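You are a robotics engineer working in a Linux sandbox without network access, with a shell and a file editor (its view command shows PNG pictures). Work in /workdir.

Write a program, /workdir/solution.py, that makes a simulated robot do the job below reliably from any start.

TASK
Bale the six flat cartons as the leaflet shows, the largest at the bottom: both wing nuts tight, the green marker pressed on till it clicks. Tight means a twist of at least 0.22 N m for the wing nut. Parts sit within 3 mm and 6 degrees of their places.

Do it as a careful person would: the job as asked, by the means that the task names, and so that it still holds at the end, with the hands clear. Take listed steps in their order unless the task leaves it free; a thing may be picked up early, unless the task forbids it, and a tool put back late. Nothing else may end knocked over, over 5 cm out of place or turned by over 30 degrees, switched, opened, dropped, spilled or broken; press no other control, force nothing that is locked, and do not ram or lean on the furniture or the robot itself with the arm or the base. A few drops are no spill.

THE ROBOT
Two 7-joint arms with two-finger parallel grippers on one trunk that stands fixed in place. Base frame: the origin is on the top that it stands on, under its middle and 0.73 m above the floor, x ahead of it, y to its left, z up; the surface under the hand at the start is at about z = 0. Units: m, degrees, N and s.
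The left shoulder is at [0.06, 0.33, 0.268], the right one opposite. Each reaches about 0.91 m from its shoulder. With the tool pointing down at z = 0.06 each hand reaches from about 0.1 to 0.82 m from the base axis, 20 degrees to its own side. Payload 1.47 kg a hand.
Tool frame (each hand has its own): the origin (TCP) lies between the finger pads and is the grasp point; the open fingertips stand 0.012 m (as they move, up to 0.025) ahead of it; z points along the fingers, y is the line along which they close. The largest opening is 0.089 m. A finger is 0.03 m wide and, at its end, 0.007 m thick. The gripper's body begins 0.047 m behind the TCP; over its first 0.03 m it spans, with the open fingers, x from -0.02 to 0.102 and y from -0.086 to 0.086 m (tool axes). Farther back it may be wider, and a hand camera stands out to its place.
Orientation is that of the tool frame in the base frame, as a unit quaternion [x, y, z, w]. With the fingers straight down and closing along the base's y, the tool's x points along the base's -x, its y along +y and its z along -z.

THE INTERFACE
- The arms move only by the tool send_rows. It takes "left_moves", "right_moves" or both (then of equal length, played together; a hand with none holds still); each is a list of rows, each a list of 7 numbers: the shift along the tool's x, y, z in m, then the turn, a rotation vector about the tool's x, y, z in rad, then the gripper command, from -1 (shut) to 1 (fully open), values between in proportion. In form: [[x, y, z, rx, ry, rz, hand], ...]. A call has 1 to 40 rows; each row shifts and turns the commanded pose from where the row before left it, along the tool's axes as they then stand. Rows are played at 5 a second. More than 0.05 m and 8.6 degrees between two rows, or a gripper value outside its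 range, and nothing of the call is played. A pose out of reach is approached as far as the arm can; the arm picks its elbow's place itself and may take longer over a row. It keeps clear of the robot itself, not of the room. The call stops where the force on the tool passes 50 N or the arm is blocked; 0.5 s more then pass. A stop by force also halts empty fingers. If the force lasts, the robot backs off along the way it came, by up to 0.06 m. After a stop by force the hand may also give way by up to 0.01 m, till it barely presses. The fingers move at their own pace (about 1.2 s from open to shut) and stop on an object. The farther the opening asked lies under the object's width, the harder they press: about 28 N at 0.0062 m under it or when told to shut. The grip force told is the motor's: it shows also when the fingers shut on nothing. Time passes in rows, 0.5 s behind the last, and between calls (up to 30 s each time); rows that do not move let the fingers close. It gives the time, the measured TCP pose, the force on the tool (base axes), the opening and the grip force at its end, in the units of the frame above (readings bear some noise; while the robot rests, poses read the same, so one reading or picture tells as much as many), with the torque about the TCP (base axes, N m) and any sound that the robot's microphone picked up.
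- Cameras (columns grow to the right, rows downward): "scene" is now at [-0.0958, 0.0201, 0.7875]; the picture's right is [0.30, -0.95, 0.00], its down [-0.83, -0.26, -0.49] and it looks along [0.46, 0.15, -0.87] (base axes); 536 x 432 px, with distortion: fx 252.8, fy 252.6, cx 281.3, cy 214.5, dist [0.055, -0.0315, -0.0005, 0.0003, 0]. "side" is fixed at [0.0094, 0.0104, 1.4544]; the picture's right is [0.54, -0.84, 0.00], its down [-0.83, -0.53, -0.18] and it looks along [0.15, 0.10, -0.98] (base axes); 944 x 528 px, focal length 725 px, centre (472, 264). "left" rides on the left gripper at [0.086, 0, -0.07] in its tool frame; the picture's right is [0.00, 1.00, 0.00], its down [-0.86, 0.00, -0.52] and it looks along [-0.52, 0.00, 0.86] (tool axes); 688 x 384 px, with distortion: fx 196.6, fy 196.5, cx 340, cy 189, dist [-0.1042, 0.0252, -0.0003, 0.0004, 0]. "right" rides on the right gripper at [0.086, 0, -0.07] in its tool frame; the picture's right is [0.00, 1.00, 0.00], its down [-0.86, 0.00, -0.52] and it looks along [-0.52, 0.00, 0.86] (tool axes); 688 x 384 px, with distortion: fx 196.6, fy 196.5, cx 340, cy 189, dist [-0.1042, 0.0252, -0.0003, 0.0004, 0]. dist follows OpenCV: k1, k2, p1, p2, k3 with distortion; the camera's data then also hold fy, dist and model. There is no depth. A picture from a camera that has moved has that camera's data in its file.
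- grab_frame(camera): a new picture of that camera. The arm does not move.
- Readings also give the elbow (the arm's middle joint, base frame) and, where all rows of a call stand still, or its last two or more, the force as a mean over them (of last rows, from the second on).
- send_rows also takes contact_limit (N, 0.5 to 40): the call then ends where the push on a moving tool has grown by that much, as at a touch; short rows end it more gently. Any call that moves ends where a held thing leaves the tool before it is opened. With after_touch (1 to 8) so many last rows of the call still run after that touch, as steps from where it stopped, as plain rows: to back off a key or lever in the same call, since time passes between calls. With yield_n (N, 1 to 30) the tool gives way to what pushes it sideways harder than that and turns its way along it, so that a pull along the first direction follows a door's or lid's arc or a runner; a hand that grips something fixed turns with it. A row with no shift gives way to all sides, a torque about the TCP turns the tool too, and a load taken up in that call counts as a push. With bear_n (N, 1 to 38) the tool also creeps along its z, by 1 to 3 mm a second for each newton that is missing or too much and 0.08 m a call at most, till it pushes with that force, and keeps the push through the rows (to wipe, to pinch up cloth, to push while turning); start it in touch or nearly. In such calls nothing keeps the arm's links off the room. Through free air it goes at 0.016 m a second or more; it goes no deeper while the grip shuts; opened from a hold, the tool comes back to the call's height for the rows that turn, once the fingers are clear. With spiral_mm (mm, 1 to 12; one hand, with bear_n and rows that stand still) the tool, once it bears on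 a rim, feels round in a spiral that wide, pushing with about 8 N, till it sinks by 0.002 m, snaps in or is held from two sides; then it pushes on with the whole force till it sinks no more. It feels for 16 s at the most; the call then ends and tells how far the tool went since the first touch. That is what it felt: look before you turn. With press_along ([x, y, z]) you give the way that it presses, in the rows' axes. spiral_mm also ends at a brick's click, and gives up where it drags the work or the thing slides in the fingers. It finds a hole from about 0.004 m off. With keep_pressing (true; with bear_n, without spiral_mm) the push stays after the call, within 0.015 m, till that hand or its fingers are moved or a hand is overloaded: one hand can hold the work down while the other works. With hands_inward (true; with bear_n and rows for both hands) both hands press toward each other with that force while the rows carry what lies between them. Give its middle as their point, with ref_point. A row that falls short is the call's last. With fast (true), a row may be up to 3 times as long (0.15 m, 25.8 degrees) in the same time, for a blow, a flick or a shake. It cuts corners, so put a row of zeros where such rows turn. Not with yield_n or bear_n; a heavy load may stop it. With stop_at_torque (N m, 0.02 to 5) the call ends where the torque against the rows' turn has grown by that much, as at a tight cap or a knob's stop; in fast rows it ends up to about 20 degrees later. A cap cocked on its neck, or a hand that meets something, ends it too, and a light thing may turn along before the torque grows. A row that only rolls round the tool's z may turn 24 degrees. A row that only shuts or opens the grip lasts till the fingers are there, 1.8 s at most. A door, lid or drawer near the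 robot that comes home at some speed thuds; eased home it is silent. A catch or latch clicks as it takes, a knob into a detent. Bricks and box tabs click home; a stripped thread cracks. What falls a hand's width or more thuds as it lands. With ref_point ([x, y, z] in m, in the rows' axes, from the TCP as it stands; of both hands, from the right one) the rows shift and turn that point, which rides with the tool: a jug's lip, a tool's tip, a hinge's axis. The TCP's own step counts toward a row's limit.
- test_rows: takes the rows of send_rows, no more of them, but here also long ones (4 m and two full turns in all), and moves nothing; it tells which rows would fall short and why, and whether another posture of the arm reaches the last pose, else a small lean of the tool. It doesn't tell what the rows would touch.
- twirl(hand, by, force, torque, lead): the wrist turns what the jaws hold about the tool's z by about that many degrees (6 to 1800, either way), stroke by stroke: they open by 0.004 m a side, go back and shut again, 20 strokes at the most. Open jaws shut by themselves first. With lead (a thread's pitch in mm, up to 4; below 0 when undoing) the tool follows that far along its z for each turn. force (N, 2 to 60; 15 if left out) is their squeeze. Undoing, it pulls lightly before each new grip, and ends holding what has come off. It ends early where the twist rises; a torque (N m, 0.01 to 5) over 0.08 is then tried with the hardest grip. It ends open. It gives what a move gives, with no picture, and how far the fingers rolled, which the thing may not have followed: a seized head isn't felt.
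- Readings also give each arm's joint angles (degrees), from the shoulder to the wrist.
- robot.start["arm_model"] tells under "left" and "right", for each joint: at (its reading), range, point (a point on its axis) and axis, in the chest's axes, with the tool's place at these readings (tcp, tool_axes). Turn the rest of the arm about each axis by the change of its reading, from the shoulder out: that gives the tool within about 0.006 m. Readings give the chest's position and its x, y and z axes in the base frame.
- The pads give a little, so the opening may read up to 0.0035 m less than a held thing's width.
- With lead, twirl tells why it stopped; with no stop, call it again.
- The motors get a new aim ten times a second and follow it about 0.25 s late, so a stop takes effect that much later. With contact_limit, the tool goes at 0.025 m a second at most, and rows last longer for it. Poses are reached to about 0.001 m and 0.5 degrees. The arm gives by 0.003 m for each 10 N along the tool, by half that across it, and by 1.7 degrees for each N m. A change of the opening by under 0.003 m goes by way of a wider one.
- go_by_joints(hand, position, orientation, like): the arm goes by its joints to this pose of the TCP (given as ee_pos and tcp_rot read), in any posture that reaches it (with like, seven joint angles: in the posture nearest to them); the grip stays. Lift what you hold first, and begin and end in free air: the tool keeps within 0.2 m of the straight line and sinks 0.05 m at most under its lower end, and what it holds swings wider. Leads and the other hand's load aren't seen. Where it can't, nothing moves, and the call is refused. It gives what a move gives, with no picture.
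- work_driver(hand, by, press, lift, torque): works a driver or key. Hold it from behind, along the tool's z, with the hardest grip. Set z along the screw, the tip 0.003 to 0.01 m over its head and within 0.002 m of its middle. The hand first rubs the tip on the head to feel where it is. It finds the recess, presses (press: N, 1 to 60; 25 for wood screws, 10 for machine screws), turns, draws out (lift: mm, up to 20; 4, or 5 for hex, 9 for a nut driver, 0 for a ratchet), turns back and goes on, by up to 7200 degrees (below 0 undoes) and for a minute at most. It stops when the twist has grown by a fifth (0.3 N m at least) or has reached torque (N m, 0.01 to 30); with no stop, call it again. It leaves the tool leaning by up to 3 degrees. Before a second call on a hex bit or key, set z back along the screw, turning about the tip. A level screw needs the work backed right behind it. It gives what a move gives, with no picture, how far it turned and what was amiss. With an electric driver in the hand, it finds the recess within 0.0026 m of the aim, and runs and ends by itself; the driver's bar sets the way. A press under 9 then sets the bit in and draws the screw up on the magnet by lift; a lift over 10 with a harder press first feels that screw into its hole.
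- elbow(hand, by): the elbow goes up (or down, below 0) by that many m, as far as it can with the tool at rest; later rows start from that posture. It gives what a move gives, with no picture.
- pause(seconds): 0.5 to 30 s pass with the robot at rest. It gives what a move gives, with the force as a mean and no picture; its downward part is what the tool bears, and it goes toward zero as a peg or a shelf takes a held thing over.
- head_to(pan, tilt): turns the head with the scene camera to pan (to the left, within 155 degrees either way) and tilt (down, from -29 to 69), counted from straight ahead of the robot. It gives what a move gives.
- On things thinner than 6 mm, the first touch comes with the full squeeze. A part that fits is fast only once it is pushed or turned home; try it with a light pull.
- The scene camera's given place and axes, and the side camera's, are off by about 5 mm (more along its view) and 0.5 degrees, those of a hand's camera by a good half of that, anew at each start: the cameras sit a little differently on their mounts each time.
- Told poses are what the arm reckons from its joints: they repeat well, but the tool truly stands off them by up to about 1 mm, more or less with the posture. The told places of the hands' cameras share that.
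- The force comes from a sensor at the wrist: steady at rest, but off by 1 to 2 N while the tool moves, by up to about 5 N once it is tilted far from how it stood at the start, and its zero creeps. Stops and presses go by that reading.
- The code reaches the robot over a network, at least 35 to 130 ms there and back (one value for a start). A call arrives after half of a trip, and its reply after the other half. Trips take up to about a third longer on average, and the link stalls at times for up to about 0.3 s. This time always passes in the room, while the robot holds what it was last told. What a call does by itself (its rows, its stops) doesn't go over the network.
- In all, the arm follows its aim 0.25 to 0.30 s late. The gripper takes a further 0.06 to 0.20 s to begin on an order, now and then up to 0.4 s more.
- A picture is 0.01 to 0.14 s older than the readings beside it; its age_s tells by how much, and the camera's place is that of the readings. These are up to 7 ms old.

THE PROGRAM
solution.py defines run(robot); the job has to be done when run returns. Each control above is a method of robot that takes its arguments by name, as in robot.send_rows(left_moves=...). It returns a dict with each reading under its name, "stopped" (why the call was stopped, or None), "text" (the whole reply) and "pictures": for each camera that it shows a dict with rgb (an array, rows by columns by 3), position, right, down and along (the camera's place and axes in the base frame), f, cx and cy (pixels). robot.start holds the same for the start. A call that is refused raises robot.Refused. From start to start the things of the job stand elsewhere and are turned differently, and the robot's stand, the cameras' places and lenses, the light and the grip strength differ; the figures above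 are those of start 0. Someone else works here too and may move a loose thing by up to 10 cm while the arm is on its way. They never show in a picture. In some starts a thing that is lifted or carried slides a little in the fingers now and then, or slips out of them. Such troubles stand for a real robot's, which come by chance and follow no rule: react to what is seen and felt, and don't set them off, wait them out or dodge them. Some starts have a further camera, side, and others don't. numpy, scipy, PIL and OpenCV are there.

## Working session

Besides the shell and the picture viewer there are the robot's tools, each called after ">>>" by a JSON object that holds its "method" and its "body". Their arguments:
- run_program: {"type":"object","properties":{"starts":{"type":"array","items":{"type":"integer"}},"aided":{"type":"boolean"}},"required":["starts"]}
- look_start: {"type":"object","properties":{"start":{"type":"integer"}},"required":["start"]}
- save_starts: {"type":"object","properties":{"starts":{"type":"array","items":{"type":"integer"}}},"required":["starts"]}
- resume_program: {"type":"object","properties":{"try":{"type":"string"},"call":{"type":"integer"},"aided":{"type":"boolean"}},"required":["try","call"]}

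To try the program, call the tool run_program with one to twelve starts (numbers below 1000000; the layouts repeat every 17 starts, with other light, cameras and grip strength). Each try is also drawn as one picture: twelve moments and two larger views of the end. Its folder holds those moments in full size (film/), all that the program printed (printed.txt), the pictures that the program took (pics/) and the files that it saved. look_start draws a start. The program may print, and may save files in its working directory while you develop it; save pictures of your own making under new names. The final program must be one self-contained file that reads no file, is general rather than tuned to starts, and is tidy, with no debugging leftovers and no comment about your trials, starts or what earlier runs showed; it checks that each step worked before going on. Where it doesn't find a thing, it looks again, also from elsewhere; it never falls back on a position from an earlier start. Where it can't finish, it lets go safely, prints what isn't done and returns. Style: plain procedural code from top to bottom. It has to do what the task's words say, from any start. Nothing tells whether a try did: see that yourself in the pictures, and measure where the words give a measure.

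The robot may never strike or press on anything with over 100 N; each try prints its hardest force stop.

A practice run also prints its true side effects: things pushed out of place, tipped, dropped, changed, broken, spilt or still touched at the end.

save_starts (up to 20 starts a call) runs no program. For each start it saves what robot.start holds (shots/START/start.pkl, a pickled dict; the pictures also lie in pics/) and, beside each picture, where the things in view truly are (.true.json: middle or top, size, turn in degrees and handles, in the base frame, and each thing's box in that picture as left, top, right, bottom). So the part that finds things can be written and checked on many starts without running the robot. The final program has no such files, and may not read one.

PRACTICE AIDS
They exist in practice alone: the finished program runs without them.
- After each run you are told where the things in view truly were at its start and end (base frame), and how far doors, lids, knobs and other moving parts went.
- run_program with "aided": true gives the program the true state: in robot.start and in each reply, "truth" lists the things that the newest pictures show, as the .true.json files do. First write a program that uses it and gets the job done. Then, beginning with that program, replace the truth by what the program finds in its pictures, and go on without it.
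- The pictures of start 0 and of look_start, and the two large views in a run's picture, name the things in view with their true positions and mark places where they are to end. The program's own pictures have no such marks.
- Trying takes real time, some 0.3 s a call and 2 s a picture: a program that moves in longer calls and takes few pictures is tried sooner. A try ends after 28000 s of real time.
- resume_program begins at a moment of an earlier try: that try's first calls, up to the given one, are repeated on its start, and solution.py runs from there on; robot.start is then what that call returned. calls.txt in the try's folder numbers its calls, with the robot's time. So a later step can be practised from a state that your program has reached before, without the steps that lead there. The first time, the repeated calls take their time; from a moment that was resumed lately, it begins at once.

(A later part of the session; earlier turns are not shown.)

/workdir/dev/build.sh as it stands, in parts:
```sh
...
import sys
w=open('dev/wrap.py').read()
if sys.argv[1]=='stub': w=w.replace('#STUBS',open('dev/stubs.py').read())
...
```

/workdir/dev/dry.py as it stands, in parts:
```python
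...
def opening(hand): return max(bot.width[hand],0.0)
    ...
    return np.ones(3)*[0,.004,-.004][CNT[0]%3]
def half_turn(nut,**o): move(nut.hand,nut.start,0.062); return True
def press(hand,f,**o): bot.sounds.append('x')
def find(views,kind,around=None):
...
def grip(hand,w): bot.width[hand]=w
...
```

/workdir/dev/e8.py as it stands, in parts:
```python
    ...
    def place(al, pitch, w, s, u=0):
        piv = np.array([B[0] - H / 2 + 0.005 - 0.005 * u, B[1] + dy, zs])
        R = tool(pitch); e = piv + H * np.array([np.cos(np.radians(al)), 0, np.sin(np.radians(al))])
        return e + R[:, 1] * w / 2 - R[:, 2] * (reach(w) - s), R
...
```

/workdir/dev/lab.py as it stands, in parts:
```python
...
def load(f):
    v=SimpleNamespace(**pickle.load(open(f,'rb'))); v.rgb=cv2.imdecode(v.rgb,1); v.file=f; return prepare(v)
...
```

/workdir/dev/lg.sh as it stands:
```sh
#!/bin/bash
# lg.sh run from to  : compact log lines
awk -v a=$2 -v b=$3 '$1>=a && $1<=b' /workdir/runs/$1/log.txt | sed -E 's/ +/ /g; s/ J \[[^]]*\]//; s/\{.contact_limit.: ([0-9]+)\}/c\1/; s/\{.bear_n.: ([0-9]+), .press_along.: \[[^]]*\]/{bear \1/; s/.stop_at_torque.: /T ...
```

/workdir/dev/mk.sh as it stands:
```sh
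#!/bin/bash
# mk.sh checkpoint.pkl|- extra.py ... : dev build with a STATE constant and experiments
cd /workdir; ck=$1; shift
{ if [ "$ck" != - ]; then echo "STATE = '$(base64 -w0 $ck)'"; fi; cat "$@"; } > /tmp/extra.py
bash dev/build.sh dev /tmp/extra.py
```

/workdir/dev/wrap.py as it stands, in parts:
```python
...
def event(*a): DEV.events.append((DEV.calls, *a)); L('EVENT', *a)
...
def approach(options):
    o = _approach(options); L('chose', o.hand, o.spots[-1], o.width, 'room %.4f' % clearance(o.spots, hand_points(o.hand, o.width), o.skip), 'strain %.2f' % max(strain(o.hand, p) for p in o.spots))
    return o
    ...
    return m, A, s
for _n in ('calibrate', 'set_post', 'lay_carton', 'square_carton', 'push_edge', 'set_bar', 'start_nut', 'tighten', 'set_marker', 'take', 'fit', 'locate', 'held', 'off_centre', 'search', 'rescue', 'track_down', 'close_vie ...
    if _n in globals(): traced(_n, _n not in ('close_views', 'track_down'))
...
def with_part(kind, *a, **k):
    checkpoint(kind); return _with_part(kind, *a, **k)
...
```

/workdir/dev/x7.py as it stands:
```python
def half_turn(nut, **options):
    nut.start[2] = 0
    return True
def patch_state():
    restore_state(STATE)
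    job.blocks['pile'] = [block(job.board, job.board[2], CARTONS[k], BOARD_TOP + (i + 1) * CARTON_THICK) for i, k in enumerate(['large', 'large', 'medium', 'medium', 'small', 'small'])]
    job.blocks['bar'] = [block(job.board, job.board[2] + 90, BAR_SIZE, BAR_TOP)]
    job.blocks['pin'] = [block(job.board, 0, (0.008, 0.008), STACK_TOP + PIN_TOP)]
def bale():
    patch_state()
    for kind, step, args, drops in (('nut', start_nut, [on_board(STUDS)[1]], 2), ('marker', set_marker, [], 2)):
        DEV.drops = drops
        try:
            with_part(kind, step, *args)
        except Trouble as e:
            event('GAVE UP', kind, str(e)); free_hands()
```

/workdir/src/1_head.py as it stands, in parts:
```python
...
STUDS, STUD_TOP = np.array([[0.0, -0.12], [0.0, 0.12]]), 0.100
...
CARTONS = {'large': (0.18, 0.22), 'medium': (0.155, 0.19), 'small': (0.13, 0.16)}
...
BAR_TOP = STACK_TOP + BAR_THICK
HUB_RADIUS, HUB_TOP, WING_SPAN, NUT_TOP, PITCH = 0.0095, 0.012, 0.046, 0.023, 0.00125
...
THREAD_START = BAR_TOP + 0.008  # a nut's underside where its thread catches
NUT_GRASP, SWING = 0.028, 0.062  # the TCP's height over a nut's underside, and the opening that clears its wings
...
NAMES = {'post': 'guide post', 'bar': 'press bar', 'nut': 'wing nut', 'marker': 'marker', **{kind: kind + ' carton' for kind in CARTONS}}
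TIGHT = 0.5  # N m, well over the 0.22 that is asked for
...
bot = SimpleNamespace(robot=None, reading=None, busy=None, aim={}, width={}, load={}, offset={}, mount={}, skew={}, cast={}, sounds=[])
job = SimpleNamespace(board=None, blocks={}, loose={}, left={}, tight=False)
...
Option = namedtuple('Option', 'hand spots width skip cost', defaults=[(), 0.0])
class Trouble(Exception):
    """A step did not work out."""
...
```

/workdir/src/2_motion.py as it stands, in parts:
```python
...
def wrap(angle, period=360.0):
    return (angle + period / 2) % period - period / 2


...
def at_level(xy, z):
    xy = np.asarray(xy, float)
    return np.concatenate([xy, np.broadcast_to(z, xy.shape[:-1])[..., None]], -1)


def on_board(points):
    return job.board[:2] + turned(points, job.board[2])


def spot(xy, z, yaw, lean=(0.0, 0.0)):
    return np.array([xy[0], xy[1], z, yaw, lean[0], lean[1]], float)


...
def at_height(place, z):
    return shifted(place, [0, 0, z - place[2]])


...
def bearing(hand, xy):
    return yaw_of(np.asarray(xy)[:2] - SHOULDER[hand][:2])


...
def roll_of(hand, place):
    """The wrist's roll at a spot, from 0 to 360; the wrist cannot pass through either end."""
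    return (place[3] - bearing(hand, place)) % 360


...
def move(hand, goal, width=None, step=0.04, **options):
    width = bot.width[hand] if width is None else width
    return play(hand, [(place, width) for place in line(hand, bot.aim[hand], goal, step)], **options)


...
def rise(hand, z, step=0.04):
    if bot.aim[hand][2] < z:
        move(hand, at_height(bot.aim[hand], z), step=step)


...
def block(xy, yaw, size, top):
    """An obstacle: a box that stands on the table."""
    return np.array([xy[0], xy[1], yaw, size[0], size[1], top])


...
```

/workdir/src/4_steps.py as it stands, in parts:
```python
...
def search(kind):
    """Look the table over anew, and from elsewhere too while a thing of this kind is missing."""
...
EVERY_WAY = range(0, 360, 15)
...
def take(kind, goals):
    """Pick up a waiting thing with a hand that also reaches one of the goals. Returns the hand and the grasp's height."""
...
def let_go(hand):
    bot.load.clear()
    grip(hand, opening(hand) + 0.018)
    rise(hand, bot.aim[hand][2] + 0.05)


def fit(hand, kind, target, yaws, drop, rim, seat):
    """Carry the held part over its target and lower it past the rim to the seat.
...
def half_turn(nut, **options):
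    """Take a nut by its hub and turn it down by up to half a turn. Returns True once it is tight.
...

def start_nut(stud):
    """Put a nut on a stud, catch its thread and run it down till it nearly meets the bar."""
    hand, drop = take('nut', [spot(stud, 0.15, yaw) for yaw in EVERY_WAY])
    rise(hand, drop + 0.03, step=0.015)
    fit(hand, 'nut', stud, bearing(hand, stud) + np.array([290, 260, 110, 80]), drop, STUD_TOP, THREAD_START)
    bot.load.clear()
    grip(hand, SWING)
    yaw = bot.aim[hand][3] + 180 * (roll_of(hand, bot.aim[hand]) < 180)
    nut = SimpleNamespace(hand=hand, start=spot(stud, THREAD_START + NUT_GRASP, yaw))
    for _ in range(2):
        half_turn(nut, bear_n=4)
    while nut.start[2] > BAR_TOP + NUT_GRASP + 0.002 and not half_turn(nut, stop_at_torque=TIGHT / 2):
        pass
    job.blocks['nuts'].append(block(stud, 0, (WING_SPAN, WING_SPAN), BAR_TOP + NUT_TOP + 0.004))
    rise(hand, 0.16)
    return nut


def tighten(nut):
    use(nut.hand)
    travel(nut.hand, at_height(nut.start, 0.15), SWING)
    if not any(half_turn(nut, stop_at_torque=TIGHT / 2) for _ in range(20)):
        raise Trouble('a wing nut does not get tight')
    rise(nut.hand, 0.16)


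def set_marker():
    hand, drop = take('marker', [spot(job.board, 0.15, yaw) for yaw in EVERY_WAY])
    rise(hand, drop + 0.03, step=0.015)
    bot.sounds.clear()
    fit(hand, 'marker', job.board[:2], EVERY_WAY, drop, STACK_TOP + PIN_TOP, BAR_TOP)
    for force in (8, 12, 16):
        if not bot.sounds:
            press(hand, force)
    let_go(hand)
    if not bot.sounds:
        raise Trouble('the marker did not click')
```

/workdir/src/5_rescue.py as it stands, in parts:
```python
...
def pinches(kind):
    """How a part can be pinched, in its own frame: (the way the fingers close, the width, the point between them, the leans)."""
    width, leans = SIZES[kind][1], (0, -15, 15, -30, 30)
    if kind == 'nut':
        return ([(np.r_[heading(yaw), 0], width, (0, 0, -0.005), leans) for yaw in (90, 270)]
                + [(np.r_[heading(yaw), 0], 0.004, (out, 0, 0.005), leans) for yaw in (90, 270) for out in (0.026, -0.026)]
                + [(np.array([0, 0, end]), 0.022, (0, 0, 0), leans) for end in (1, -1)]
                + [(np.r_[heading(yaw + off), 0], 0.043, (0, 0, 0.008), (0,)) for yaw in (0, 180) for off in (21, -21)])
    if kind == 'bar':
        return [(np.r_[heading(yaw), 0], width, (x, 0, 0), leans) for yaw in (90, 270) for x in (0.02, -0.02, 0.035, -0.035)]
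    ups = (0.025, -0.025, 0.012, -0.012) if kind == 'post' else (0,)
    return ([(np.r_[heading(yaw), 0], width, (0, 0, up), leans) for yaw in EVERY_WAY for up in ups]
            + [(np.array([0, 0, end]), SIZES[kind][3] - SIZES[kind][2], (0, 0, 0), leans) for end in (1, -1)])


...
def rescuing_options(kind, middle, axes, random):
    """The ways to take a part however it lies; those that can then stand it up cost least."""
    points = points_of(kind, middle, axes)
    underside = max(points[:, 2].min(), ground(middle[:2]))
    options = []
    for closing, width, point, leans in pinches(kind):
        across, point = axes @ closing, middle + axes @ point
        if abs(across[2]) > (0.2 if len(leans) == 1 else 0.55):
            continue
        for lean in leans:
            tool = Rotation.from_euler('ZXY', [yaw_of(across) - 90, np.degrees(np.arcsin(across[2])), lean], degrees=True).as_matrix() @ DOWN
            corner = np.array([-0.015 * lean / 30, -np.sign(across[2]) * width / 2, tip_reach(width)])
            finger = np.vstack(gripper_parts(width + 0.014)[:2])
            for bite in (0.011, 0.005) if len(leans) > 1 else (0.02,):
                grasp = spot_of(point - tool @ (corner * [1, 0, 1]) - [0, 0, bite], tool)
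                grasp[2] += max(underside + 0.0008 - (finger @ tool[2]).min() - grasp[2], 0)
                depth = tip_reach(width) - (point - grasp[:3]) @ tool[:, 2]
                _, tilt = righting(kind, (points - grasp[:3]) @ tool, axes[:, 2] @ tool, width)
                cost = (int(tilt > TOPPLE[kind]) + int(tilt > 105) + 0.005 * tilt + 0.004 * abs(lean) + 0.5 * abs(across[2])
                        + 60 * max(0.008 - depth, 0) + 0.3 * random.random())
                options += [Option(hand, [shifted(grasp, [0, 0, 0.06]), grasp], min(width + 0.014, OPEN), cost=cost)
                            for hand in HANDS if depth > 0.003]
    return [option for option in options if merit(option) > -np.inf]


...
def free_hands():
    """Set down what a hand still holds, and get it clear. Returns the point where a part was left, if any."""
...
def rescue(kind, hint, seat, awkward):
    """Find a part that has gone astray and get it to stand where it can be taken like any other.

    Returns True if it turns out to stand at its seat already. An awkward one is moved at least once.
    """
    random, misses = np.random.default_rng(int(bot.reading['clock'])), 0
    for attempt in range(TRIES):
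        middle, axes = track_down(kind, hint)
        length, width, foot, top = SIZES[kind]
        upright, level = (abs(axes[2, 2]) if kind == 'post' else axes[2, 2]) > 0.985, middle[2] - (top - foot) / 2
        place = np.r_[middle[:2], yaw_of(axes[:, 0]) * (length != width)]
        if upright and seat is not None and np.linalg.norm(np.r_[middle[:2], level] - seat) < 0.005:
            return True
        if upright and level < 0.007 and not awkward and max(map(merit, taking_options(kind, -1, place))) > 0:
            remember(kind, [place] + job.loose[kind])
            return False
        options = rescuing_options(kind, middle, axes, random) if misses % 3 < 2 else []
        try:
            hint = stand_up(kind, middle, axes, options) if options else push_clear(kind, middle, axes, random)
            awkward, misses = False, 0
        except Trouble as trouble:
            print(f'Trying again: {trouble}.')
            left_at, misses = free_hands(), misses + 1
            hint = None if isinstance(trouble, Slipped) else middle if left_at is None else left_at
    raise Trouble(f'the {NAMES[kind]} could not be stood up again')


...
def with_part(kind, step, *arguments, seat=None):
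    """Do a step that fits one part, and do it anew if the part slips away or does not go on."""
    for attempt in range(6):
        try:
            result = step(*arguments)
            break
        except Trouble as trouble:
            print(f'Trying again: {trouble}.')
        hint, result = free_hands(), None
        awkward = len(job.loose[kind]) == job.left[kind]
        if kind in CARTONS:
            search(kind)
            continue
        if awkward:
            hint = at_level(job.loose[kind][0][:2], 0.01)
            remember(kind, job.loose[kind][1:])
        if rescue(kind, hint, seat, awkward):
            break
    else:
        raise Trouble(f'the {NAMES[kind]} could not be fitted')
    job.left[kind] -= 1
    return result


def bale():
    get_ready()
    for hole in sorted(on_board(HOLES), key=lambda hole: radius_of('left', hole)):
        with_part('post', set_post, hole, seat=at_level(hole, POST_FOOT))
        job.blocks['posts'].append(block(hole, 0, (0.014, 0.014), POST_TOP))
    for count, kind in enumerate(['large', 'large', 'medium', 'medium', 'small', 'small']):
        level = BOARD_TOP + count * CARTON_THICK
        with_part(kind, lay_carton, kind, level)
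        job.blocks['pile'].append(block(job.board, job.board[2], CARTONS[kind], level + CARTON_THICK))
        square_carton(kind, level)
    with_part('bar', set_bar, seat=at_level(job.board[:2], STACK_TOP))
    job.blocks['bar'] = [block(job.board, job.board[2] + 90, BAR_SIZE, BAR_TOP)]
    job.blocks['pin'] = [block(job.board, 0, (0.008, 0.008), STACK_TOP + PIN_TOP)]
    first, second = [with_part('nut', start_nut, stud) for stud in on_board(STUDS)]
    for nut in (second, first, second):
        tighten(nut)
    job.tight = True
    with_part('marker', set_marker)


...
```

```bash
cd /workdir && python - <<'E'
s=open('src/5_rescue.py').read()
s=s.replace("(out, 0, 0.005), leans) for yaw in (90, 270) for out in (0.026, -0.026)]","(out, 0, 0.005), (0, -10, 10)) for yaw in (90, 270) for out in (0.025, -0.025)]")
s=s.replace("+ 60 * max(0.008 - depth, 0) + 0.3 * random.random())","+ 60 * max(0.008 - depth, 0) + 0.7 * (width < 0.01) + 0.3 * random.random())")
open('src/5_rescue.py','w').write(s)
E
dev/lg.sh 033_start29 445 650 130 | grep -vE "w 0.06[12]" | cut -d' ' -f2- | head -130
```

```text
445 801.7 . r 2 [0.3143, 0.2217, 0.1383] a [-90, 0, 0] w 0.0496 F [0.2, 0.0, -0.3] Mz 0.02 
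445 802.7 > start_nut [0.3156 0.0801]
445 802.7 > take nut
447 802.7 . r 17 [0.4042, -0.078, 0.0983] a [173, 0, 0] w 0.0356 F [0.2, -0.1, 0.1] Mz 0.02 
447 807.4 chose right [ 0.4045 -0.0772 0.028 173. 0. 0. ] 0.036 room 0.0763 strain 0.46
449 808.5 look 55 take_nut
449 808.5 > locate nut [ 0.4045 -0.0772 11. ]
449 808.5 truth ([0.404, -0.077, 0.012], 10.0, 0) score 0.85 err [-0.2 0.5 0. ]
449 808.5 < locate [ 0.4038 -0.0765 10. ]
450 808.5 . r 1 [0.4037, -0.0765, 0.0727] a [172, 0, 0] w 0.0356 F [0.2, 0.4, 0.3] Mz 0.03 
451 809.9 . r 12 c5 [0.4034, -0.0765, 0.0282] a [172, 0, 0] w 0.0356 F [0.1, 0.0, 0.0] Mz 0.03 
452 812.9 . r 1 [0.4035, -0.0764, 0.0283] a [172, 0, 0] w 0.0176 F [0.1, 0.1, 0.2] Mz 0.03 
452 814.3 < take ('right', np.float64(0.02827513242729122))
453 814.3 . r 3 [0.4034, -0.0769, 0.0581] a [172, 0, 0] w 0.0176 F [0.1, 0.0, -0.1] Mz 0.02 
453 815.5 > fit right nut [0.3156 0.0801] [348.0675 318.0675 168.0675 138.0675] 0.02827513242729122 0.1 0.0854
455 815.5 . r 8 [0.3157, 0.0807, 0.1543] a [168, 0, 0] w 0.0176 F [0.3, -0.5, 0.0] Mz 0.03 
455 817.8 chose right [ 0.3156 0.0801 0.1533 168.0675 -0.0058 0.0857] 0.0176 room 0.0137 strain 0.50
457 818.8 look 56 fit_rightnut
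457 818.8 > held nut 0.02827513242729122
457 818.8 truth held ([0.316, 0.08, 0.137], 12.0, 0) [-0.1605 0.2725 -0. ] 24.1
457 818.8 < held 0.0008284562082148547
458 818.8 . r 1 [0.3173, 0.0801, 0.1361] a [168, 0, 0] w 0.0176 F [0.3, -0.1, -0.2] Mz 0.03 
459 819.9 . r 8 c3 [0.3166, 0.0804, 0.127] a [168, 0, 0] w 0.0176 F [0.0, -0.3, 0.8] Mz 0.03 row 5 (right hand): TOUCH by as much
461 822.4 look 57 fit_rightnut
461 822.4 > held nut 0.02827513242729122
461 822.4 truth held ([0.317, 0.08, 0.11], 12.0, 0) [-0.4747 0.3076 0.2 ] 24.1
461 822.4 < held 0.001072938527112327
462 822.4 . r 5 {bear 8, 'spiral_mm': 4} [0.3146, 0.0812, 0.1137] a [168, 0, 0] w 0.0176 F [1.2, 0.6, 1.0] Mz 0.02 row 5 (right h
465 835.4 . r 1 [0.3162, 0.081, 0.1142] a [-12, 0, 0] w 0.0176 F [1.2, 2.6, 0.1] Mz 0.02 
466 837.2 . r 9 {'bear_n': 4} [0.3135, 0.0814, 0.1136] a [168, 0, 0] w 0.0176 F [-3.4, 2.7, 1.9] Mz 0.06 
470 847.6 . r 1 [0.3159, 0.081, 0.1124] a [-12, 0, 0] w 0.0176 F [0.3, 2.5, 0.1] Mz 0.02 
471 849.2 . r 9 {'bear_n': 4} [0.3143, 0.0814, 0.1117] a [168, 0, 0] w 0.0176 F [-2.8, 1.6, 4.1] Mz 0.05 
474 858.9 . r 1 [0.3158, 0.0811, 0.11] a [-12, 0, 0] w 0.0176 F [0.2, 2.2, 0.0] Mz 0.01 
475 860.5 . r 9 {T0.25} [0.3141, 0.0815, 0.1094] a [168, 0, 0] w 0.0176 F [-1.8, 3.6, 0.0] Mz 0.06 
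479 871.0 . r 1 [0.3151, 0.0812, 0.1114] a [-12, 0, 0] w 0.0176 F [0.7, 1.1, 0.0] Mz 0.02 
480 872.8 . r 9 {T0.25} [0.3149, 0.0812, 0.1109] a [168, 0, 0] w 0.0176 F [-1.2, 2.1, 0.1] Mz 0.06 
483 882.0 . r 1 [0.3157, 0.0811, 0.1105] a [-12, 0, 0] w 0.0176 F [0.7, 2.1, 0.3] Mz 0.02 
484 883.8 . r 9 {T0.25} [0.3142, 0.0813, 0.1101] a [168, 0, 0] w 0.0176 F [-3.0, -0.2, 0.5] Mz 0.04 
487 893.0 . r 1 [0.3155, 0.081, 0.1096] a [-11, 0, 0] w 0.0176 F [0.5, 0.3, 0.0] Mz 0.02 
488 894.7 . r 9 {T0.25} [0.3143, 0.0813, 0.1089] a [168, 0, 0] w 0.0176 F [-1.1, 2.2, 0.0] Mz 0.06 
491 903.9 . r 1 [0.3153, 0.081, 0.1092] a [-11, 0, 0] w 0.0176 F [0.9, 2.5, 0.0] Mz 0.02 
492 905.7 . r 9 {T0.25} [0.3149, 0.0811, 0.1084] a [168, 0, 0] w 0.0176 F [-1.5, 2.5, -0.1] Mz 0.06 
495 914.9 . r 1 [0.3154, 0.081, 0.1079] a [-11, 0, 0] w 0.0176 F [0.1, 1.1, 0.0] Mz 0.0 
496 916.5 . r 9 {T0.25} [0.3147, 0.0812, 0.1073] a [169, 0, 0] w 0.0176 F [-1.5, 2.3, 0.1] Mz 0.06 
499 925.8 . r 1 [0.3151, 0.0812, 0.1066] a [-11, 0, 0] w 0.0176 F [0.3, 1.5, 0.1] Mz 0.0 
500 927.6 . r 9 {T0.25} [0.3149, 0.0811, 0.1061] a [169, 0, 0] w 0.0176 F [-1.0, 2.8, 0.1] Mz 0.06 
503 936.9 . r 1 [0.3153, 0.081, 0.1085] a [-11, 0, 0] w 0.0176 F [0.0, 0.3, 0.1] Mz 0.06 
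504 938.7 . r 9 {T0.25} [0.3146, 0.0811, 0.1078] a [169, 0, 0] w 0.0176 F [-1.5, 2.5, -0.3] Mz 0.05 
506 943.8 < start_nut namespace(hand='right', start=array([ 0.315 , 0.0811, 0.1071, 348.7648, 0. , 0. ]))
506 943.8 > start_nut [0.3152 0.3201]
506 943.8 > take nut
507 943.8 . r 1 [0.3154, 0.0806, 0.1597] a [169, 0, 0] w 0.0356 F [0.0, -0.1, 0.1] Mz 0.02 
509 945.2 . r 10 [0.3025, -0.1798, 0.0981] a [-153, 0, 0] w 0.0356 F [0.3, -0.2, 0.1] Mz 0.02 
509 947.9 chose right [ 0.3027 -0.18 0.028 207. 0. 0. ] 0.036 room 0.0185 strain 0.74
511 948.9 look 58 take_nut
511 948.9 > locate nut [ 0.3027 -0.18 45. ]
511 948.9 truth ([0.302, -0.18, 0.012], 45.0, 0) score 0.96 err [ 0.5 -0.2 1. ]
511 948.9 < locate [ 0.3025 -0.1802 46. ]
512 948.9 . r 1 [0.3023, -0.1801, 0.073] a [-152, 0, 0] w 0.0356 F [-0.1, -0.1, -0.1] Mz 0.02 
513 950.3 . r 12 c5 [0.3026, -0.18, 0.0268] a [-152, 0, 0] w 0.0356 F [0.3, -0.2, -0.1] Mz 0.02 
514 953.4 . r 1 [0.3026, -0.1801, 0.0268] a [-152, 0, 0] w 0.0176 F [0.0, -0.2, 0.1] Mz 0.02 
514 954.8 < take ('right', np.float64(0.026875132427291223))
515 954.8 . r 2 [0.3031, -0.181, 0.0569] a [-152, 0, 0] w 0.0176 F [0.3, -0.2, -0.3] Mz 0.02 
515 955.8 > fit right nut [0.3152 0.3201] [358.5653 328.5653 178.5653 148.5653] 0.026875132427291223 0.1 0.0854
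517 955.8 . r 23 [0.3166, 0.3204, 0.1524] a [-32, 0, 0] w 0.0176 F [0.3, -0.1, -0.1] Mz 0.02 
517 961.1 chose right [ 0.3152 0.3201 0.1519 328.5653 -0.0208 0.1529] 0.0176 room 0.0123 strain 0.96
519 962.2 look 59 fit_rightnut
519 962.2 > held nut 0.026875132427291223
519 962.2 truth held ([0.317, 0.32, 0.137], 170.0, 0) [ 0.275 -0.0663 -0.4 ] 21.4
519 962.2 < held 0.0020773991450417665
520 962.2 . r 1 [0.3144, 0.3217, 0.136] a [-31, 0, 0] w 0.0176 F [0.3, -0.5, 0.2] Mz 0.01 
521 963.3 . r 8 c3 [0.314, 0.3206, 0.1253] a [-31, 0, 0] w 0.0176 F [0.5, -0.7, 0.2] Mz 0.02 row 5 (right hand): TOUCH by as much
523 965.8 look 60 fit_rightnut
523 965.8 > held nut 0.026875132427291223
523 965.8 truth held ([0.314, 0.32, 0.11], 170.0, 0) [ 0.5357 -0.493 -0.7 ] 21.4
523 965.8 < held 0.001608768895027773
524 965.8 . r 5 {bear 8, 'spiral_mm': 4} [0.3142, 0.3196, 0.1119] a [-31, 0, 0] w 0.0176 F [0.9, -1.2, 0.7] Mz 0.01 row 5 (right 
527 971.9 . r 1 [0.315, 0.3191, 0.1136] a [-31, 0, 0] w 0.0176 F [-1.6, -4.6, 1.2] Mz 0.01 
528 973.7 . r 9 {'bear_n': 4} [0.3148, 0.3192, 0.1131] a [149, 0, 0] w 0.0176 F [-2.0, -4.3, 3.4] Mz 0.05 
532 984.2 . r 1 [0.3142, 0.3193, 0.112] a [-31, 0, 0] w 0.0176 F [-0.7, -1.4, 0.3] Mz 0.01 
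533 985.8 . r 9 {'bear_n': 4} [0.3154, 0.3187, 0.1115] a [149, 0, 0] w 0.0176 F [-0.4, -5.4, 4.2] Mz 0.04 
537 996.5 . r 1 [0.3153, 0.319, 0.1125] a [-31, 0, 0] w 0.0176 F [-2.1, 0.4, -0.2] Mz 0.0 
538 998.1 . r 9 {T0.25} [0.3145, 0.3193, 0.112] a [149, 0, 0] w 0.0176 F [-3.3, -1.7, 0.0] Mz 0.04 
541 1007.3 . r 1 [0.3154, 0.3188, 0.1112] a [-31, 0, 0] w 0.0176 F [-0.3, -1.0, 0.3] Mz 0.0 
542 1009.1 . r 9 {T0.25} [0.3143, 0.3196, 0.1106] a [149, 0, 0] w 0.0176 F [-2.4, -0.8, 0.3] Mz 0.01 
546 1019.1 . r 1 [0.315, 0.3189, 0.1106] a [-31, 0, 0] w 0.0176 F [0.2, -3.0, 1.8] Mz 0.02 
547 1020.8 . r 9 {T0.25} [0.3146, 0.3195, 0.1102] a [149, 0, 0] w 0.0176 F [0.1, -0.7, 0.0] Mz 0.01 
550 1029.8 . r 1 [0.3144, 0.3195, 0.1095] a [-31, 0, 0] w 0.0176 F [0.6, 0.8, -0.1] Mz 0.01 
551 1031.6 . r 9 {T0.25} [0.3153, 0.3186, 0.1089] a [149, 0, 0] w 0.0176 F [0.9, -3.1, 1.0] Mz 0.05 
554 1040.8 . r 1 [0.3148, 0.3193, 0.1089] a [-31, 0, 0] w 0.0176 F [0.4, -0.1, 0.0] Mz 0.01 
555 1042.4 . r 9 {T0.25} [0.315, 0.3189, 0.1082] a [149, 0, 0] w 0.0176 F [0.5, -0.2, 0.0] Mz 0.02 
558 1051.6 . r 1 [0.3151, 0.3191, 0.1082] a [-31, 0, 0] w 0.0176 F [0.4, -0.1, 0.9] Mz 0.0 
559 1053.4 . r 9 {T0.25} [0.3148, 0.319, 0.1076] a [149, 0, 0] w 0.0176 F [-0.1, -0.4, 2.7] Mz 0.05 
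562 1062.5 . r 1 [0.3148, 0.3191, 0.1072] a [-31, 0, 0] w 0.0176 F [0.6, 0.5, 0.0] Mz 0.0 
563 1064.3 . r 9 {T0.25} [0.315, 0.319, 0.1067] a [149, 0, 0] w 0.0176 F [-0.4, -1.2, 2.5] Mz -0.01 
566 1073.5 . r 1 [0.3149, 0.3192, 0.106] a [-30, 0, 0] w 0.0176 F [0.6, 0.3, -0.1] Mz 0.0 
567 1075.1 . r 9 {T0.25} [0.3151, 0.3191, 0.1054] a [149, 0, 0] w 0.0176 F [0.2, -0.1, 0.1] Mz 0.01 
569 1079.9 < start_nut namespace(hand='right', start=array([ 0.315 , 0.3191, 0.1071, 329.3519, 0. , 0. ]))
569 1079.9 > tighten 
572 1086.8 . r 1 [0.3147, 0.3193, 0.107] a [-31, 0, 0] w 0.0176 F [0.9, 1.6, 0.1] Mz 0.02 
573 1088.6 . r 9 {T0.25} [0.3149, 0.3191, 0.1063] a [149, 0, 0] w 0.0176 F [0.6, -0.3, 0.0] Mz 0.0 
576 1097.9 . r 1 [0.315, 0.319, 0.1065] a [-30, 0, 0] w 0.0176 F [-0.4, -1.7, 0.3] Mz 0.02 
577 1099.7 . r 9 {T0.25} [0.3149, 0.3193, 0.1059] a [149, 0, 0] w 0.0176 F [0.2, -1.1, 2.5] Mz 0.03 
580 1109.0 . r 1 [0.3149, 0.3192, 0.1053] a [-30, 0, 0] w 0.0176 F [0.3, -0.3, -0.1] Mz 0.02 
581 1110.6 . r 9 {T0.25} [0.3151, 0.3191, 0.1049] a [-155, 0, 0] w 0.0188 F [0.6, 1.2, -0.4] Mz -0.19 row 8 (right hand): TQ the 
582 1112.7 . r 5 [0.315, 0.3191, 0.1048] a [-160, 0, 0] w 0.0188 F [0.2, -0.8, 0.3] Mz 0.02 
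583 1114.3 . r 5 [0.315, 0.3191, 0.1048] a [-165, 0, 0] w 0.0184 F [0.6, 0.2, -0.1] Mz 0.01 
584 1115.9 . r 5 [0.3151, 0.3191, 0.1048] a [-170, 0, 0] w 0.018 F [0.4, -0.2, 0.0] Mz -0.04 
585 1117.5 . r 5 [0.3149, 0.3191, 0.1048] a [-174, 0, 0] w 0.0176 F [0.3, -0.2, 0.0] Mz 0.28 
586 1119.1 . r 5 [0.315, 0.3191, 0.1048] a [-179, 0, 0] w 0.0184 F [0.4, -0.2, -0.2] Mz 0.64 
588 1123.4 > tighten 
591 1129.8 . r 1 [0.3144, 0.0813, 0.1071] a [-11, 0, 0] w 0.0176 F [0.9, 2.3, -0.2] Mz 0.02 
592 1131.6 . r 9 {T0.25} [0.3155, 0.0811, 0.1067] a [178, 0, 0] w 0.0176 F [0.6, 0.6, 0.1] Mz -0.12 row 9 (right hand): TQ the am
593 1136.0 . r 5 [0.3154, 0.0811, 0.1067] a [173, 0, 0] w 0.0176 F [0.4, -0.2, 0.2] Mz 0.07 
594 1137.6 . r 5 [0.3154, 0.0811, 0.1067] a [168, 0, 0] w 0.0176 F [0.7, 0.9, 0.1] Mz 0.13 
595 1139.2 . r 5 [0.3154, 0.0811, 0.1067] a [163, 0, 0] w 0.0176 F [0.1, -0.1, 0.0] Mz 0.15 
596 1140.8 . r 5 [0.3153, 0.0811, 0.1067] a [158, 0, 0] w 0.0176 F [0.4, -0.4, 0.1] Mz 0.14 
597 1142.4 . r 5 [0.3153, 0.0811, 0.1066] a [153, 0, 0] w 0.0176 F [0.3, -0.5, 0.1] Mz 0.12 
598 1144.0 . r 5 [0.3153, 0.081, 0.1066] a [148, 0, 0] w 0.0176 F [0.4, 0.0, 0.0] Mz 0.13 
599 1145.6 . r 5 [0.3153, 0.081, 0.1066] a [143, 0, 0] w 0.0176 F [0.2, -0.4, 0.3] Mz 0.11 
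600 1147.2 . r 5 [0.3152, 0.081, 0.1066] a [138, 0, 0] w 0.0176 F [0.9, 0.4, 0.1] Mz 0.15 
601 1148.8 . r 5 [0.3152, 0.081, 0.1066] a [133, 0, 0] w 0.0176 F [0.3, -0.3, 0.2] Mz 0.15 
602 1150.5 . r 5 [0.3152, 0.0809, 0.1066] a [128, 0, 0] w 0.0176 F [0.3, 0.0, 0.2] Mz 0.16 
603 1152.1 . r 5 [0.3151, 0.0808, 0.1065] a [123, 0, 0] w 0.0176 F [-0.3, -0.2, 0.3] Mz 0.1 
604 1153.7 . r 5 [0.3151, 0.0808, 0.1065] a [118, 0, 0] w 0.0176 F [0.7, 0.5, -0.1] Mz 0.13 
605 1155.3 . r 5 [0.3151, 0.0808, 0.1065] a [114, 0, 0] w 0.0176 F [0.4, -0.3, -0.1] Mz 0.15 
606 1156.9 . r 5 [0.3151, 0.0808, 0.1065] a [108, 0, 0] w 0.0176 F [0.6, 0.0, 0.0] Mz 0.16 
607 1158.5 . r 5 [0.315, 0.0808, 0.1065] a [104, 0, 0] w 0.0176 F [0.0, -0.1, 0.3] Mz 0.12 
608 1160.1 . r 5 [0.315, 0.0808, 0.1065] a [99, 0, 0] w 0.0176 F [0.3, -0.3, 0.3] Mz 0.14 
609 1161.7 . r 5 [0.315, 0.0808, 0.1064] a [93, 0, 0] w 0.0176 F [-1.8, -2.9, 1.6] Mz 0.19 
```

```bash
cd /workdir && python - <<'E'
s=open('src/4_steps.py').read()
a=s.index('def start_nut'); b=s.index('def tighten')
s=s[:a]+'''def set_nut(stud):
    """Put a nut on a stud. Returns the way its wings point."""
    hand, drop = take('nut', [spot(stud, 0.15, yaw) for yaw in EVERY_WAY])
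    rise(hand, drop + 0.03, step=0.015)
    fit(hand, 'nut', stud, bearing(hand, stud) + np.array([290, 260, 110, 80]), drop, STUD_TOP, THREAD_START)
    bot.load.clear()
    grip(hand, SWING)
    return bot.aim[hand][3]


def run_down(hand, stud, yaw):
    """Catch the thread of a nut that sits on a stud, and turn the nut down till it nearly meets the bar."""
    yaw += 180 * (roll_of(hand, spot(stud, 0, yaw)) < 180)
    nut = SimpleNamespace(hand=hand, start=spot(stud, THREAD_START + NUT_GRASP, yaw))
    for _ in range(2):
        half_turn(nut, bear_n=4)
    while nut.start[2] > BAR_TOP + NUT_GRASP + 0.002 and not half_turn(nut, stop_at_torque=TIGHT / 2):
        pass
    if nut.start[2] > BAR_TOP + NUT_GRASP + 0.004:
        raise Trouble('a wing nut binds before it is down')
    rise(hand, 0.16)
    return nut


'''+s[b:]
s=s.replace('''    for force in (8, 12, 16):
        if not bot.sounds:
            press(hand, force)
    let_go(hand)
    if not bot.sounds:
        raise Trouble('the marker did not click')''','''    for force in (8, 12, 16):
        if not clicked():
            press(hand, force)
    let_go(hand)
    if not clicked():
        raise Trouble('the marker did not click')''')
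s=s.replace('''def set_marker():''','''def clicked():
    return any('snap' in sound or 'click' in sound for sound in bot.sounds)


def set_marker():''')
open('src/4_steps.py','w').write(s)
s=open('src/5_rescue.py').read()
s=s.replace("    Returns True if it turns out to stand at its seat already. An awkward one is moved at least once.","    An awkward one is moved at least once. If it turns out to stand at its seat already, returns its yaw there.")
s=s.replace("- seat) < 0.005:\n            return True","- seat) < 0.005:\n            return place[2]")
s=s.replace("+ job.loose[kind])\n            return False","+ job.loose[kind])\n            return None")
s=s.replace('''        hint, result = free_hands(), None
        awkward = len(job.loose[kind]) == job.left[kind]
        if kind in CARTONS:
            search(kind)
            continue
''','''        hint, awkward = free_hands(), len(job.loose[kind]) == job.left[kind]
        if kind in CARTONS:
            search(kind)
            if len(job.loose[kind]) < job.left[kind]:
                raise Trouble(f'a {NAMES[kind]} is not in the rack')
            continue
''')
s=s.replace('''        if rescue(kind, hint, seat, awkward):
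            break
''','''        result = rescue(kind, hint, seat, awkward)
        if result is not None:
            break
''')
s=s.replace('''    first, second = [with_part('nut', start_nut, stud) for stud in on_board(STUDS)]
    for nut in (second, first, second):
        tighten(nut)
''','''    nuts = []
    for stud in on_board(STUDS):
        yaw = with_part('nut', set_nut, stud, seat=at_level(stud, THREAD_START))
        job.blocks['nuts'].append(block(stud, 0, (WING_SPAN, WING_SPAN), BAR_TOP + NUT_TOP + 0.004))
        nuts.append(run_down(bot.busy, stud, yaw))
    for nut in (nuts[1], nuts[0], nuts[1]):
        tighten(nut)
''')
open('src/5_rescue.py','w').write(s)
w=open('dev/wrap.py').read(); open('dev/wrap.py','w').write(w.replace("'start_nut',","'set_nut', 'run_down',"))
w=open('dev/dry.py').read(); open('dev/dry.py','w').write(w.replace("bot.sounds.append('x')","bot.sounds.append('snap')").replace("def half_turn(nut,**o): move(nut.hand,nut.start,0.062); return True","def half_turn(nut,**o): move(nut.hand,nut.start,0.062); nut.start[2]=BAR_TOP+NUT_GRASP; return True"))
E
grep -n "awkward" src/5_rescue.py; python dev/dry.py 3 | grep -E "^[0-9]|Stop|done"
cat > dev/x8.py <<'E'
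def attempt(*a):
    try: rescue(*a)
    except Trouble as e: event('GAVE UP', str(e)); free_hands()
def bale():
    patch_state()
    hand, drop = take('nut', [spot(job.board, 0.15, y) for y in EVERY_WAY]); rise(hand, drop + 0.03)
    xy = np.array([0.360, 0.077])
    o = approach([Option(hand, [spot(xy, 0.1, y)], opening(hand)) for y in (0, 180)])
    move(hand, at_height(o.spots[0], 0.07)); bot.load.clear(); grip(hand, 0.028); rise(hand, 0.16)
    attempt('nut', at_level(xy, 0.03), None, False)
    hand, drop = take('nut', [spot(job.board, 0.15, y) for y in EVERY_WAY]); rise(hand, drop + 0.03)
    xy = np.array([0.37, 0.03])
    o = approach([Option(hand, [spot(xy, 0.09, y, (50, 0))], opening(hand)) for y in EVERY_WAY])
    bot.load.clear(); grip(hand, 0.05); rise(hand, 0.16)
    global rescuing_options
    real = rescuing_options
    def once(*a):
        global rescuing_options
        rescuing_options = real; return []
    rescuing_options = once
    attempt('nut', at_level(xy, 0.01), None, True)
TRIES = 4
E
bash dev/mk.sh runs/033_start29/ck/0445_nut.pkl dev/x7.py dev/x8.py
```

```text
161:def rescue(kind, hint, seat, awkward):
164:    An awkward one is moved at least once. If it turns out to stand at its seat already, returns its yaw there.
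174:        if upright and level < 0.007 and not awkward and max(map(merit, taking_options(kind, -1, place))) > 0:
180:            awkward, misses = False, 0
198:        hint, awkward = free_hands(), len(job.loose[kind]) == job.left[kind]
204:        if awkward:
207:        result = rescue(kind, hint, seat, awkward)
The bale is done.
3 ok [2602]
```

>>> {"method": "resume_program", "body": {"try": "033_start29", "call": 445, "aided": true}}

```text
start 29: the program ran to its end; ended at 1111 s after 186 calls; force stops 0; side effects: none; picture: runs/038_start29/film.png
truly, at the start (base frame, m): guide post middle [0.221, -0.061, 0.043], turned 90.0 degrees; guide post middle [0.269, -0.061, 0.043], turned 90.0 degrees; guide post middle [0.221, -0.109, 0.043], turned 90.0 degrees; guide post middle [0.269, -0.109, 0.043], turned 90.0 degrees; large flat carton middle [0.315, 0.572, 0.098], turned 0.0 degrees; large flat carton middle [0.315, 0.504, 0.098], turned 0.0 degrees; medium flat carton middle [0.315, 0.542, 0.086], turned 0.0 degrees; medium flat carton middle [0.315, 0.44, 0.086], turned 0.0 degrees; small flat carton middle [0.315, 0.474, 0.073], turned 0.0 degrees; small flat carton middle [0.315, 0.406, 0.073], turned 0.0 degrees; press bar middle [0.108, 0.113, 0.014], turned -96.0 degrees; wing nut middle [0.404, -0.077, 0.012], turned 10.0 degrees; wing nut middle [0.302, -0.18, 0.012], turned 45.0 degrees; bale marker middle [0.602, -0.091, 0.009], turned 88.0 degrees; leaflet middle [0.601, 0.224, 0.133], turned -90.0 degrees
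truly, at the end (base frame, m): guide post middle [0.214, 0.26, 0.043], turned -79.0 degrees; guide post middle [0.214, 0.14, 0.043], turned 146.0 degrees; guide post middle [0.416, 0.14, 0.043], turned -90.0 degrees; guide post middle [0.417, 0.26, 0.043], turned -75.0 degrees; large flat carton middle [0.313, 0.2, 0.023], turned -90.0 degrees; large flat carton middle [0.315, 0.2, 0.03], turned -90.0 degrees; medium flat carton middle [0.314, 0.2, 0.037], turned -90.0 degrees; medium flat carton middle [0.314, 0.2, 0.044], turned -90.0 degrees; small flat carton middle [0.314, 0.201, 0.051], turned -90.0 degrees; small flat carton middle [0.315, 0.201, 0.058], turned -90.0 degrees; press bar middle [0.315, 0.201, 0.075], turned -90.0 degrees; wing nut middle [0.371, 0.009, 0.009], turned 45.0 degrees; wing nut middle [0.342, 0.011, 0.009], turned 105.0 degrees; bale marker middle [0.602, -0.091, 0.009], turned 88.0 degrees; green return box left side middle [0.22, -0.582, 0.002], turned to -0.0 degrees (shut 90.0, open 0.0); green return box left back ear middle [0.22, -0.494, 0.002], turned to 0.0 degrees (shut 90.0, open 0.0)
truly, parts that move: green return box lid flap turns from 90 (shut) to 0 (open) degrees: -0 at the start, -0 to -0 on the way, -0 at the end; green return box right lid wing turns from 90 (shut) to 0 (open) degrees: 0 at the start, 0 to 0 on the way, 0 at the end; green return box lid turns from 90 (shut) to 0 (open) degrees: -0 at the start, -0 to -0 on the way, -0 at the end; green return box left side turns from 90 (shut) to 0 (open) degrees: -0 at the start, -0 to -0 on the way, -0 at the end; green return box left back ear turns from 90 (shut) to 0 (open) degrees: 0 at the start, 0 to 0 on the way, 0 at the end
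Trying again: the wing nut is not between the fingers.
Trying again: the wing nut is not between the fingers.
Trying again: the fingers do not get down beside the wing nut.
Trying again: the wing nut is not between the fingers.
Trying again: the fingers do not get down beside the wing nut.
The bale is done.
calls 186 cpu 22 events [(91, 'GAVE UP', 'the wing nut could not be stood up again'), (184, 'GAVE UP', 'the wing nut could not be stood up again')]
```

```bash
cd /workdir; dev/lg.sh 038_start29 13 186 170 | grep -vE "look|close_views|track_down|0.0888|0.0884|free_hands" | sed -E 's/near \[[^]]*\] //; s/ F \[[^]]*\] Mz [-0-9.]*//' | cut -d' ' -f2,4-
```

```text
13 . r 3 [0.3604, 0.0768, 0.1598] a [180, 0, 0] w 0.028 
13 > rescue nut [0.36 0.077 0.03 ] False
25 pose_of nut -> [0.362 0.0773 0.0341] tilt 1 axis -95 xyaw -161 share 0.43 truth ([0.362, 0.077, 0.032], 20.0, 0) [0. 0.3 2.1] 0.8s
25 > push_clear nut [0.362 0.0773 0.0341]
26 . r 1 [0.3601, 0.0774, 0.1441] a [-16, 0, 0] w 0.0 
28 . r 20 [0.3546, 0.0909, 0.1029] a [-150, 0, 0] w 0.0 
28 chose right [ 0.376 0.0532 0.0625 210. 0. 0. ] 0 room 0.0011 strain 0.52
29 . r 11 c3 [0.3551, 0.0907, 0.0625] a [-150, 0, 0] w 0.0 
30 . r 11 c6 [0.3765, 0.0533, 0.0627] a [-150, 0, 0] w 0.0 
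31 . r 2 [0.3762, 0.0531, 0.1398] a [-150, 0, 0] w 0.0 
31 < push_clear [0.3838 0.0401 0.0343]
43 pose_of nut -> [0.3922 0.0304 0.0106] tilt 94 axis -81 xyaw 10 share 0.57 truth ([0.391, 0.03, 0.009], 9.0, 90) [1.2 0.4 1.6] 0.8s
43 > stand_up nut [0.3922 0.0304 0.0106]
44 . r 1 [0.3841, 0.04, 0.1494] a [-21, 0, 0] w 0.0568 
46 . r 34 [0.3923, 0.0221, 0.085] a [99, -4, 0] w 0.0568 
46 chose right [ 0.3917 0.0223 0.0258 98.8075 -4.2531 -0. ] 0.056999999999999995 room 0.0019 strain 0.80
47 . r 1 [0.3907, 0.0219, 0.0601] a [99, -4, 0] w 0.0568 
48 . r 9 c4 [0.3924, 0.0224, 0.026] a [99, -4, 0] w 0.0568 
49 . r 1 [0.3938, 0.0243, 0.0322] a [99, -5, 0] w 0.0276 
50 . r 1 [0.3937, 0.024, 0.0324] a [99, -5, 0] w 0.0568 
50 ! stand_up Trouble('the wing nut is not between the fingers')
51 . r 1 [0.3937, 0.024, 0.0323] a [99, -5, 0] w 0.0668 
52 . r 4 [0.3914, 0.0217, 0.1604] a [99, -4, 0] w 0.0668 
64 pose_of nut -> [0.3993 0.031 0.0107] tilt 94 axis -70 xyaw 21 share 0.57 truth ([0.399, 0.031, 0.009], 20.0, 90) [ 0.3 -0. 1.7] 0.8s
64 > stand_up nut [0.3993 0.031 0.0107]
65 . r 1 [0.3918, 0.0302, 0.1255] a [-23, 0, 0] w 0.0568 
67 . r 32 [0.4009, 0.0228, 0.0863] a [110, -4, 0] w 0.0568 
67 chose right [ 0.4004 0.0229 0.0259 109.7599 -4.0645 -0. ] 0.056999999999999995 room 0.0020 strain 0.72
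68 . r 1 [0.4007, 0.0224, 0.0608] a [110, -4, 0] w 0.0568 
69 . r 9 c4 [0.4002, 0.0232, 0.0254] a [110, -4, 0] w 0.0568 
70 . r 1 [0.4025, 0.0249, 0.0321] a [109, -5, 0] w 0.0276 
71 . r 1 [0.4025, 0.0248, 0.0317] a [109, -5, 0] w 0.0568 
71 ! stand_up Trouble('the wing nut is not between the fingers')
72 . r 1 [0.4025, 0.0249, 0.0317] a [109, -5, 0] w 0.0668 
73 . r 4 [0.4008, 0.0218, 0.1604] a [109, -4, 0] w 0.0668 
85 pose_of nut -> [0.4062 0.0328 0.0103] tilt 94 axis -61 xyaw 30 share 0.56 truth ([0.406, 0.033, 0.009], 31.0, 90) [ 0.2 -0.2 1.3] 0.8s
85 > push_clear nut [0.4062 0.0328 0.0103]
86 . r 1 [0.3993, 0.0306, 0.1259] a [-23, 0, 0] w 0.0 
88 . r 8 [0.4255, 0.0381, 0.0853] a [-50, 0, 20] w 0.0 
88 chose right [ 0.3927 0.0106 0.0456 -50. 0. 20. ] 0 room 0.0067 strain 0.70
89 . r 10 c3 [0.4257, 0.0382, 0.0457] a [-50, 0, 20] w 0.0 
90 . r 11 c6 [0.3936, 0.0105, 0.0451] a [-50, 0, 20] w 0.0 
91 . r 3 [0.3922, 0.0096, 0.1396] a [-50, 0, 20] w 0.0 
91 < push_clear [0.3737 0.0051 0.0101]
91 ! rescue Trouble('the wing nut could not be stood up again')
91 EVENT GAVE UP the wing nut could not be stood up again
92 . r 1 [0.3923, 0.0098, 0.1395] a [-50, 0, 20] w 0.01 
93 . r 1 [0.3928, 0.0102, 0.1603] a [-50, 0, 20] w 0.01 
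93 > take nut
95 . r 17 [0.3028, -0.1796, 0.0983] a [-153, 0, 0] w 0.036 
95 chose right [ 0.3027 -0.18 0.028 207. 0. 0. ] 0.036 room 0.0038 strain 0.81
97 > locate nut [ 0.3027 -0.18 45. ]
97 truth ([0.302, -0.18, 0.012], 45.0, 0) score 0.78 err [ 0. -0.2 0. ]
97 < locate [ 0.302 -0.1802 45. ]
98 . r 1 [0.3021, -0.1803, 0.0733] a [-153, 0, 0] w 0.036 
99 . r 12 c5 [0.3018, -0.181, 0.028] a [-153, 0, 0] w 0.036 
100 . r 1 [0.3017, -0.181, 0.028] a [-153, 0, 0] w 0.0176 
100 < take ('right', np.float64(0.028075132427291222))
101 . r 1 [0.3017, -0.1798, 0.0579] a [-153, 0, 0] w 0.0176 
103 . r 18 [0.3703, 0.0299, 0.0883] a [-60, 50, 0] w 0.0176 
104 . r 0 elbow [0.3701, 0.0297, 0.0889] a [-60, 50, 0] w 0.0176 
104 chose right [ 0.37 0.03 0.09 300. 50. 0. ] 0.0176 room 0.0226 strain 0.77
106 . r 2 [0.3697, 0.0305, 0.1594] a [-60, 50, 0] w 0.05 
106 > rescue nut [0.37 0.03 0.01] True
119 pose_of nut -> [0.4013 0.0296 0.0109] tilt 90 axis -57 xyaw 33 share 0.58 truth ([0.401, 0.03, 0.009], 34.0, 90) [ 0.3 -0.4 1.9] 0.7s
119 > push_clear nut [0.4013 0.0296 0.0109]
123 . l 31 [0.3786, 0.0382, 0.0771] a [50, 0, -20] w 0.0 
123 chose left [ 0.4111 0.0106 0.0383 50. 0. -20. ] 0 room 0.0006 strain 0.53
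124 . l 10 c3 [0.3783, 0.0377, 0.0387] a [50, 0, -20] w 0.0 row 10 (left hand): TOUCH by as much as 
124 ! push_clear Trouble('the fingers do not get down beside the wing nut')
125 . l 1 [0.3791, 0.0369, 0.0401] a [50, 0, -20] w 0.01 
126 . l 4 [0.3778, 0.0381, 0.1604] a [50, 0, -20] w 0.01 
138 pose_of nut -> [0.4029 0.0276 0.0099] tilt 98 axis -51 xyaw 36 share 0.59 truth ([0.403, 0.028, 0.009], 34.0, 90) [-0.1 -0.4 0.9] 0.7s
138 > stand_up nut [0.4029 0.0276 0.0099]
139 . l 1 [0.4019, 0.0298, 0.1256] a [-111, 0, 0] w 0.0356 
141 . l 30 [0.4058, 0.0244, 0.0924] a [41, 8, 30] w 0.0356 
141 chose left [ 0.4051 0.0242 0.0325 41.0671 8.3899 29.7967] 0.036 room 0.0008 strain 0.77
142 . l 1 [0.4052, 0.0243, 0.0671] a [41, 8, 30] w 0.0356 
143 . l 9 c4 [0.4053, 0.0242, 0.0323] a [41, 8, 30] w 0.0356 
144 . l 1 [0.4058, 0.0238, 0.0339] a [41, 8, 30] w 0.0132 
145 . l 1 [0.4052, 0.0244, 0.0327] a [41, 8, 30] w 0.0364 
145 ! stand_up Trouble('the wing nut is not between the fingers')
146 . l 1 [0.4052, 0.0244, 0.0327] a [41, 8, 30] w 0.0464 
147 . l 4 [0.4054, 0.0249, 0.1612] a [41, 8, 30] w 0.0464 
159 pose_of nut -> [0.4067 0.0233 0.0105] tilt 96 axis -50 xyaw 38 share 0.57 truth ([0.407, 0.023, 0.009], 38.0, 90) [-0.3 0.3 1.5] 0.7s
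159 > push_clear nut [0.4067 0.0233 0.0105]
160 . l 1 [0.403, 0.0278, 0.1245] a [-111, 0, 0] w 0.0 
162 . l 20 [0.4383, 0.0343, 0.0673] a [110, 0, 0] w 0.0 
162 chose left [ 0.3978 0.0201 0.0269 110. 0. 0. ] 0 room 0.0027 strain 0.66
163 . l 11 c3 [0.4386, 0.0348, 0.0265] a [110, 0, 0] w 0.0 
164 . l 11 c6 [0.398, 0.0203, 0.0262] a [110, 0, 0] w 0.0 
165 . l 3 [0.3974, 0.02, 0.1394] a [110, 0, 0] w 0.0 
165 < push_clear [0.3664 0.0087 0.0101]
177 pose_of nut -> [0.3422 0.0108 0.0107] tilt 90 axis -168 xyaw -78 share 0.59 truth ([0.342, 0.011, 0.009], 105.0, 90) [ 0.2 -0.2 1.7] 
177 > stand_up nut [0.3422 0.0108 0.0107]
178 . l 1 [0.3663, 0.0087, 0.1255] a [-116, 0, 0] w 0.036 
180 . l 22 [0.3428, 0.0108, 0.0908] a [102, 0, -30] w 0.036 
180 chose left [ 0.3421 0.0113 0.0304 101.8919 0.1609 -29.9999] 0.036 room 0.0019 strain 0.44
181 . l 1 [0.3424, 0.0114, 0.065] a [102, 0, -30] w 0.036 
182 . l 9 c4 [0.3426, 0.0109, 0.0462] a [102, 0, -30] w 0.036 row 7 (left hand): TOUCH by as much as w 
182 ! stand_up Trouble('the fingers do not get down beside the wing nut')
183 . l 1 [0.3426, 0.0109, 0.0462] a [102, 0, -30] w 0.046 
184 . l 3 [0.3419, 0.0109, 0.1605] a [102, 0, -30] w 0.046 
184 ! rescue Trouble('the wing nut could not be stood up again')
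184 EVENT GAVE UP the wing nut could not be stood up again
185 . l 1 [0.342, 0.0108, 0.16] a [102, 0, -30] w 0.056 
186 . l 20 [0.2402, 0.5702, 0.3322] a [-157, 0, 0] w 0.056 
```

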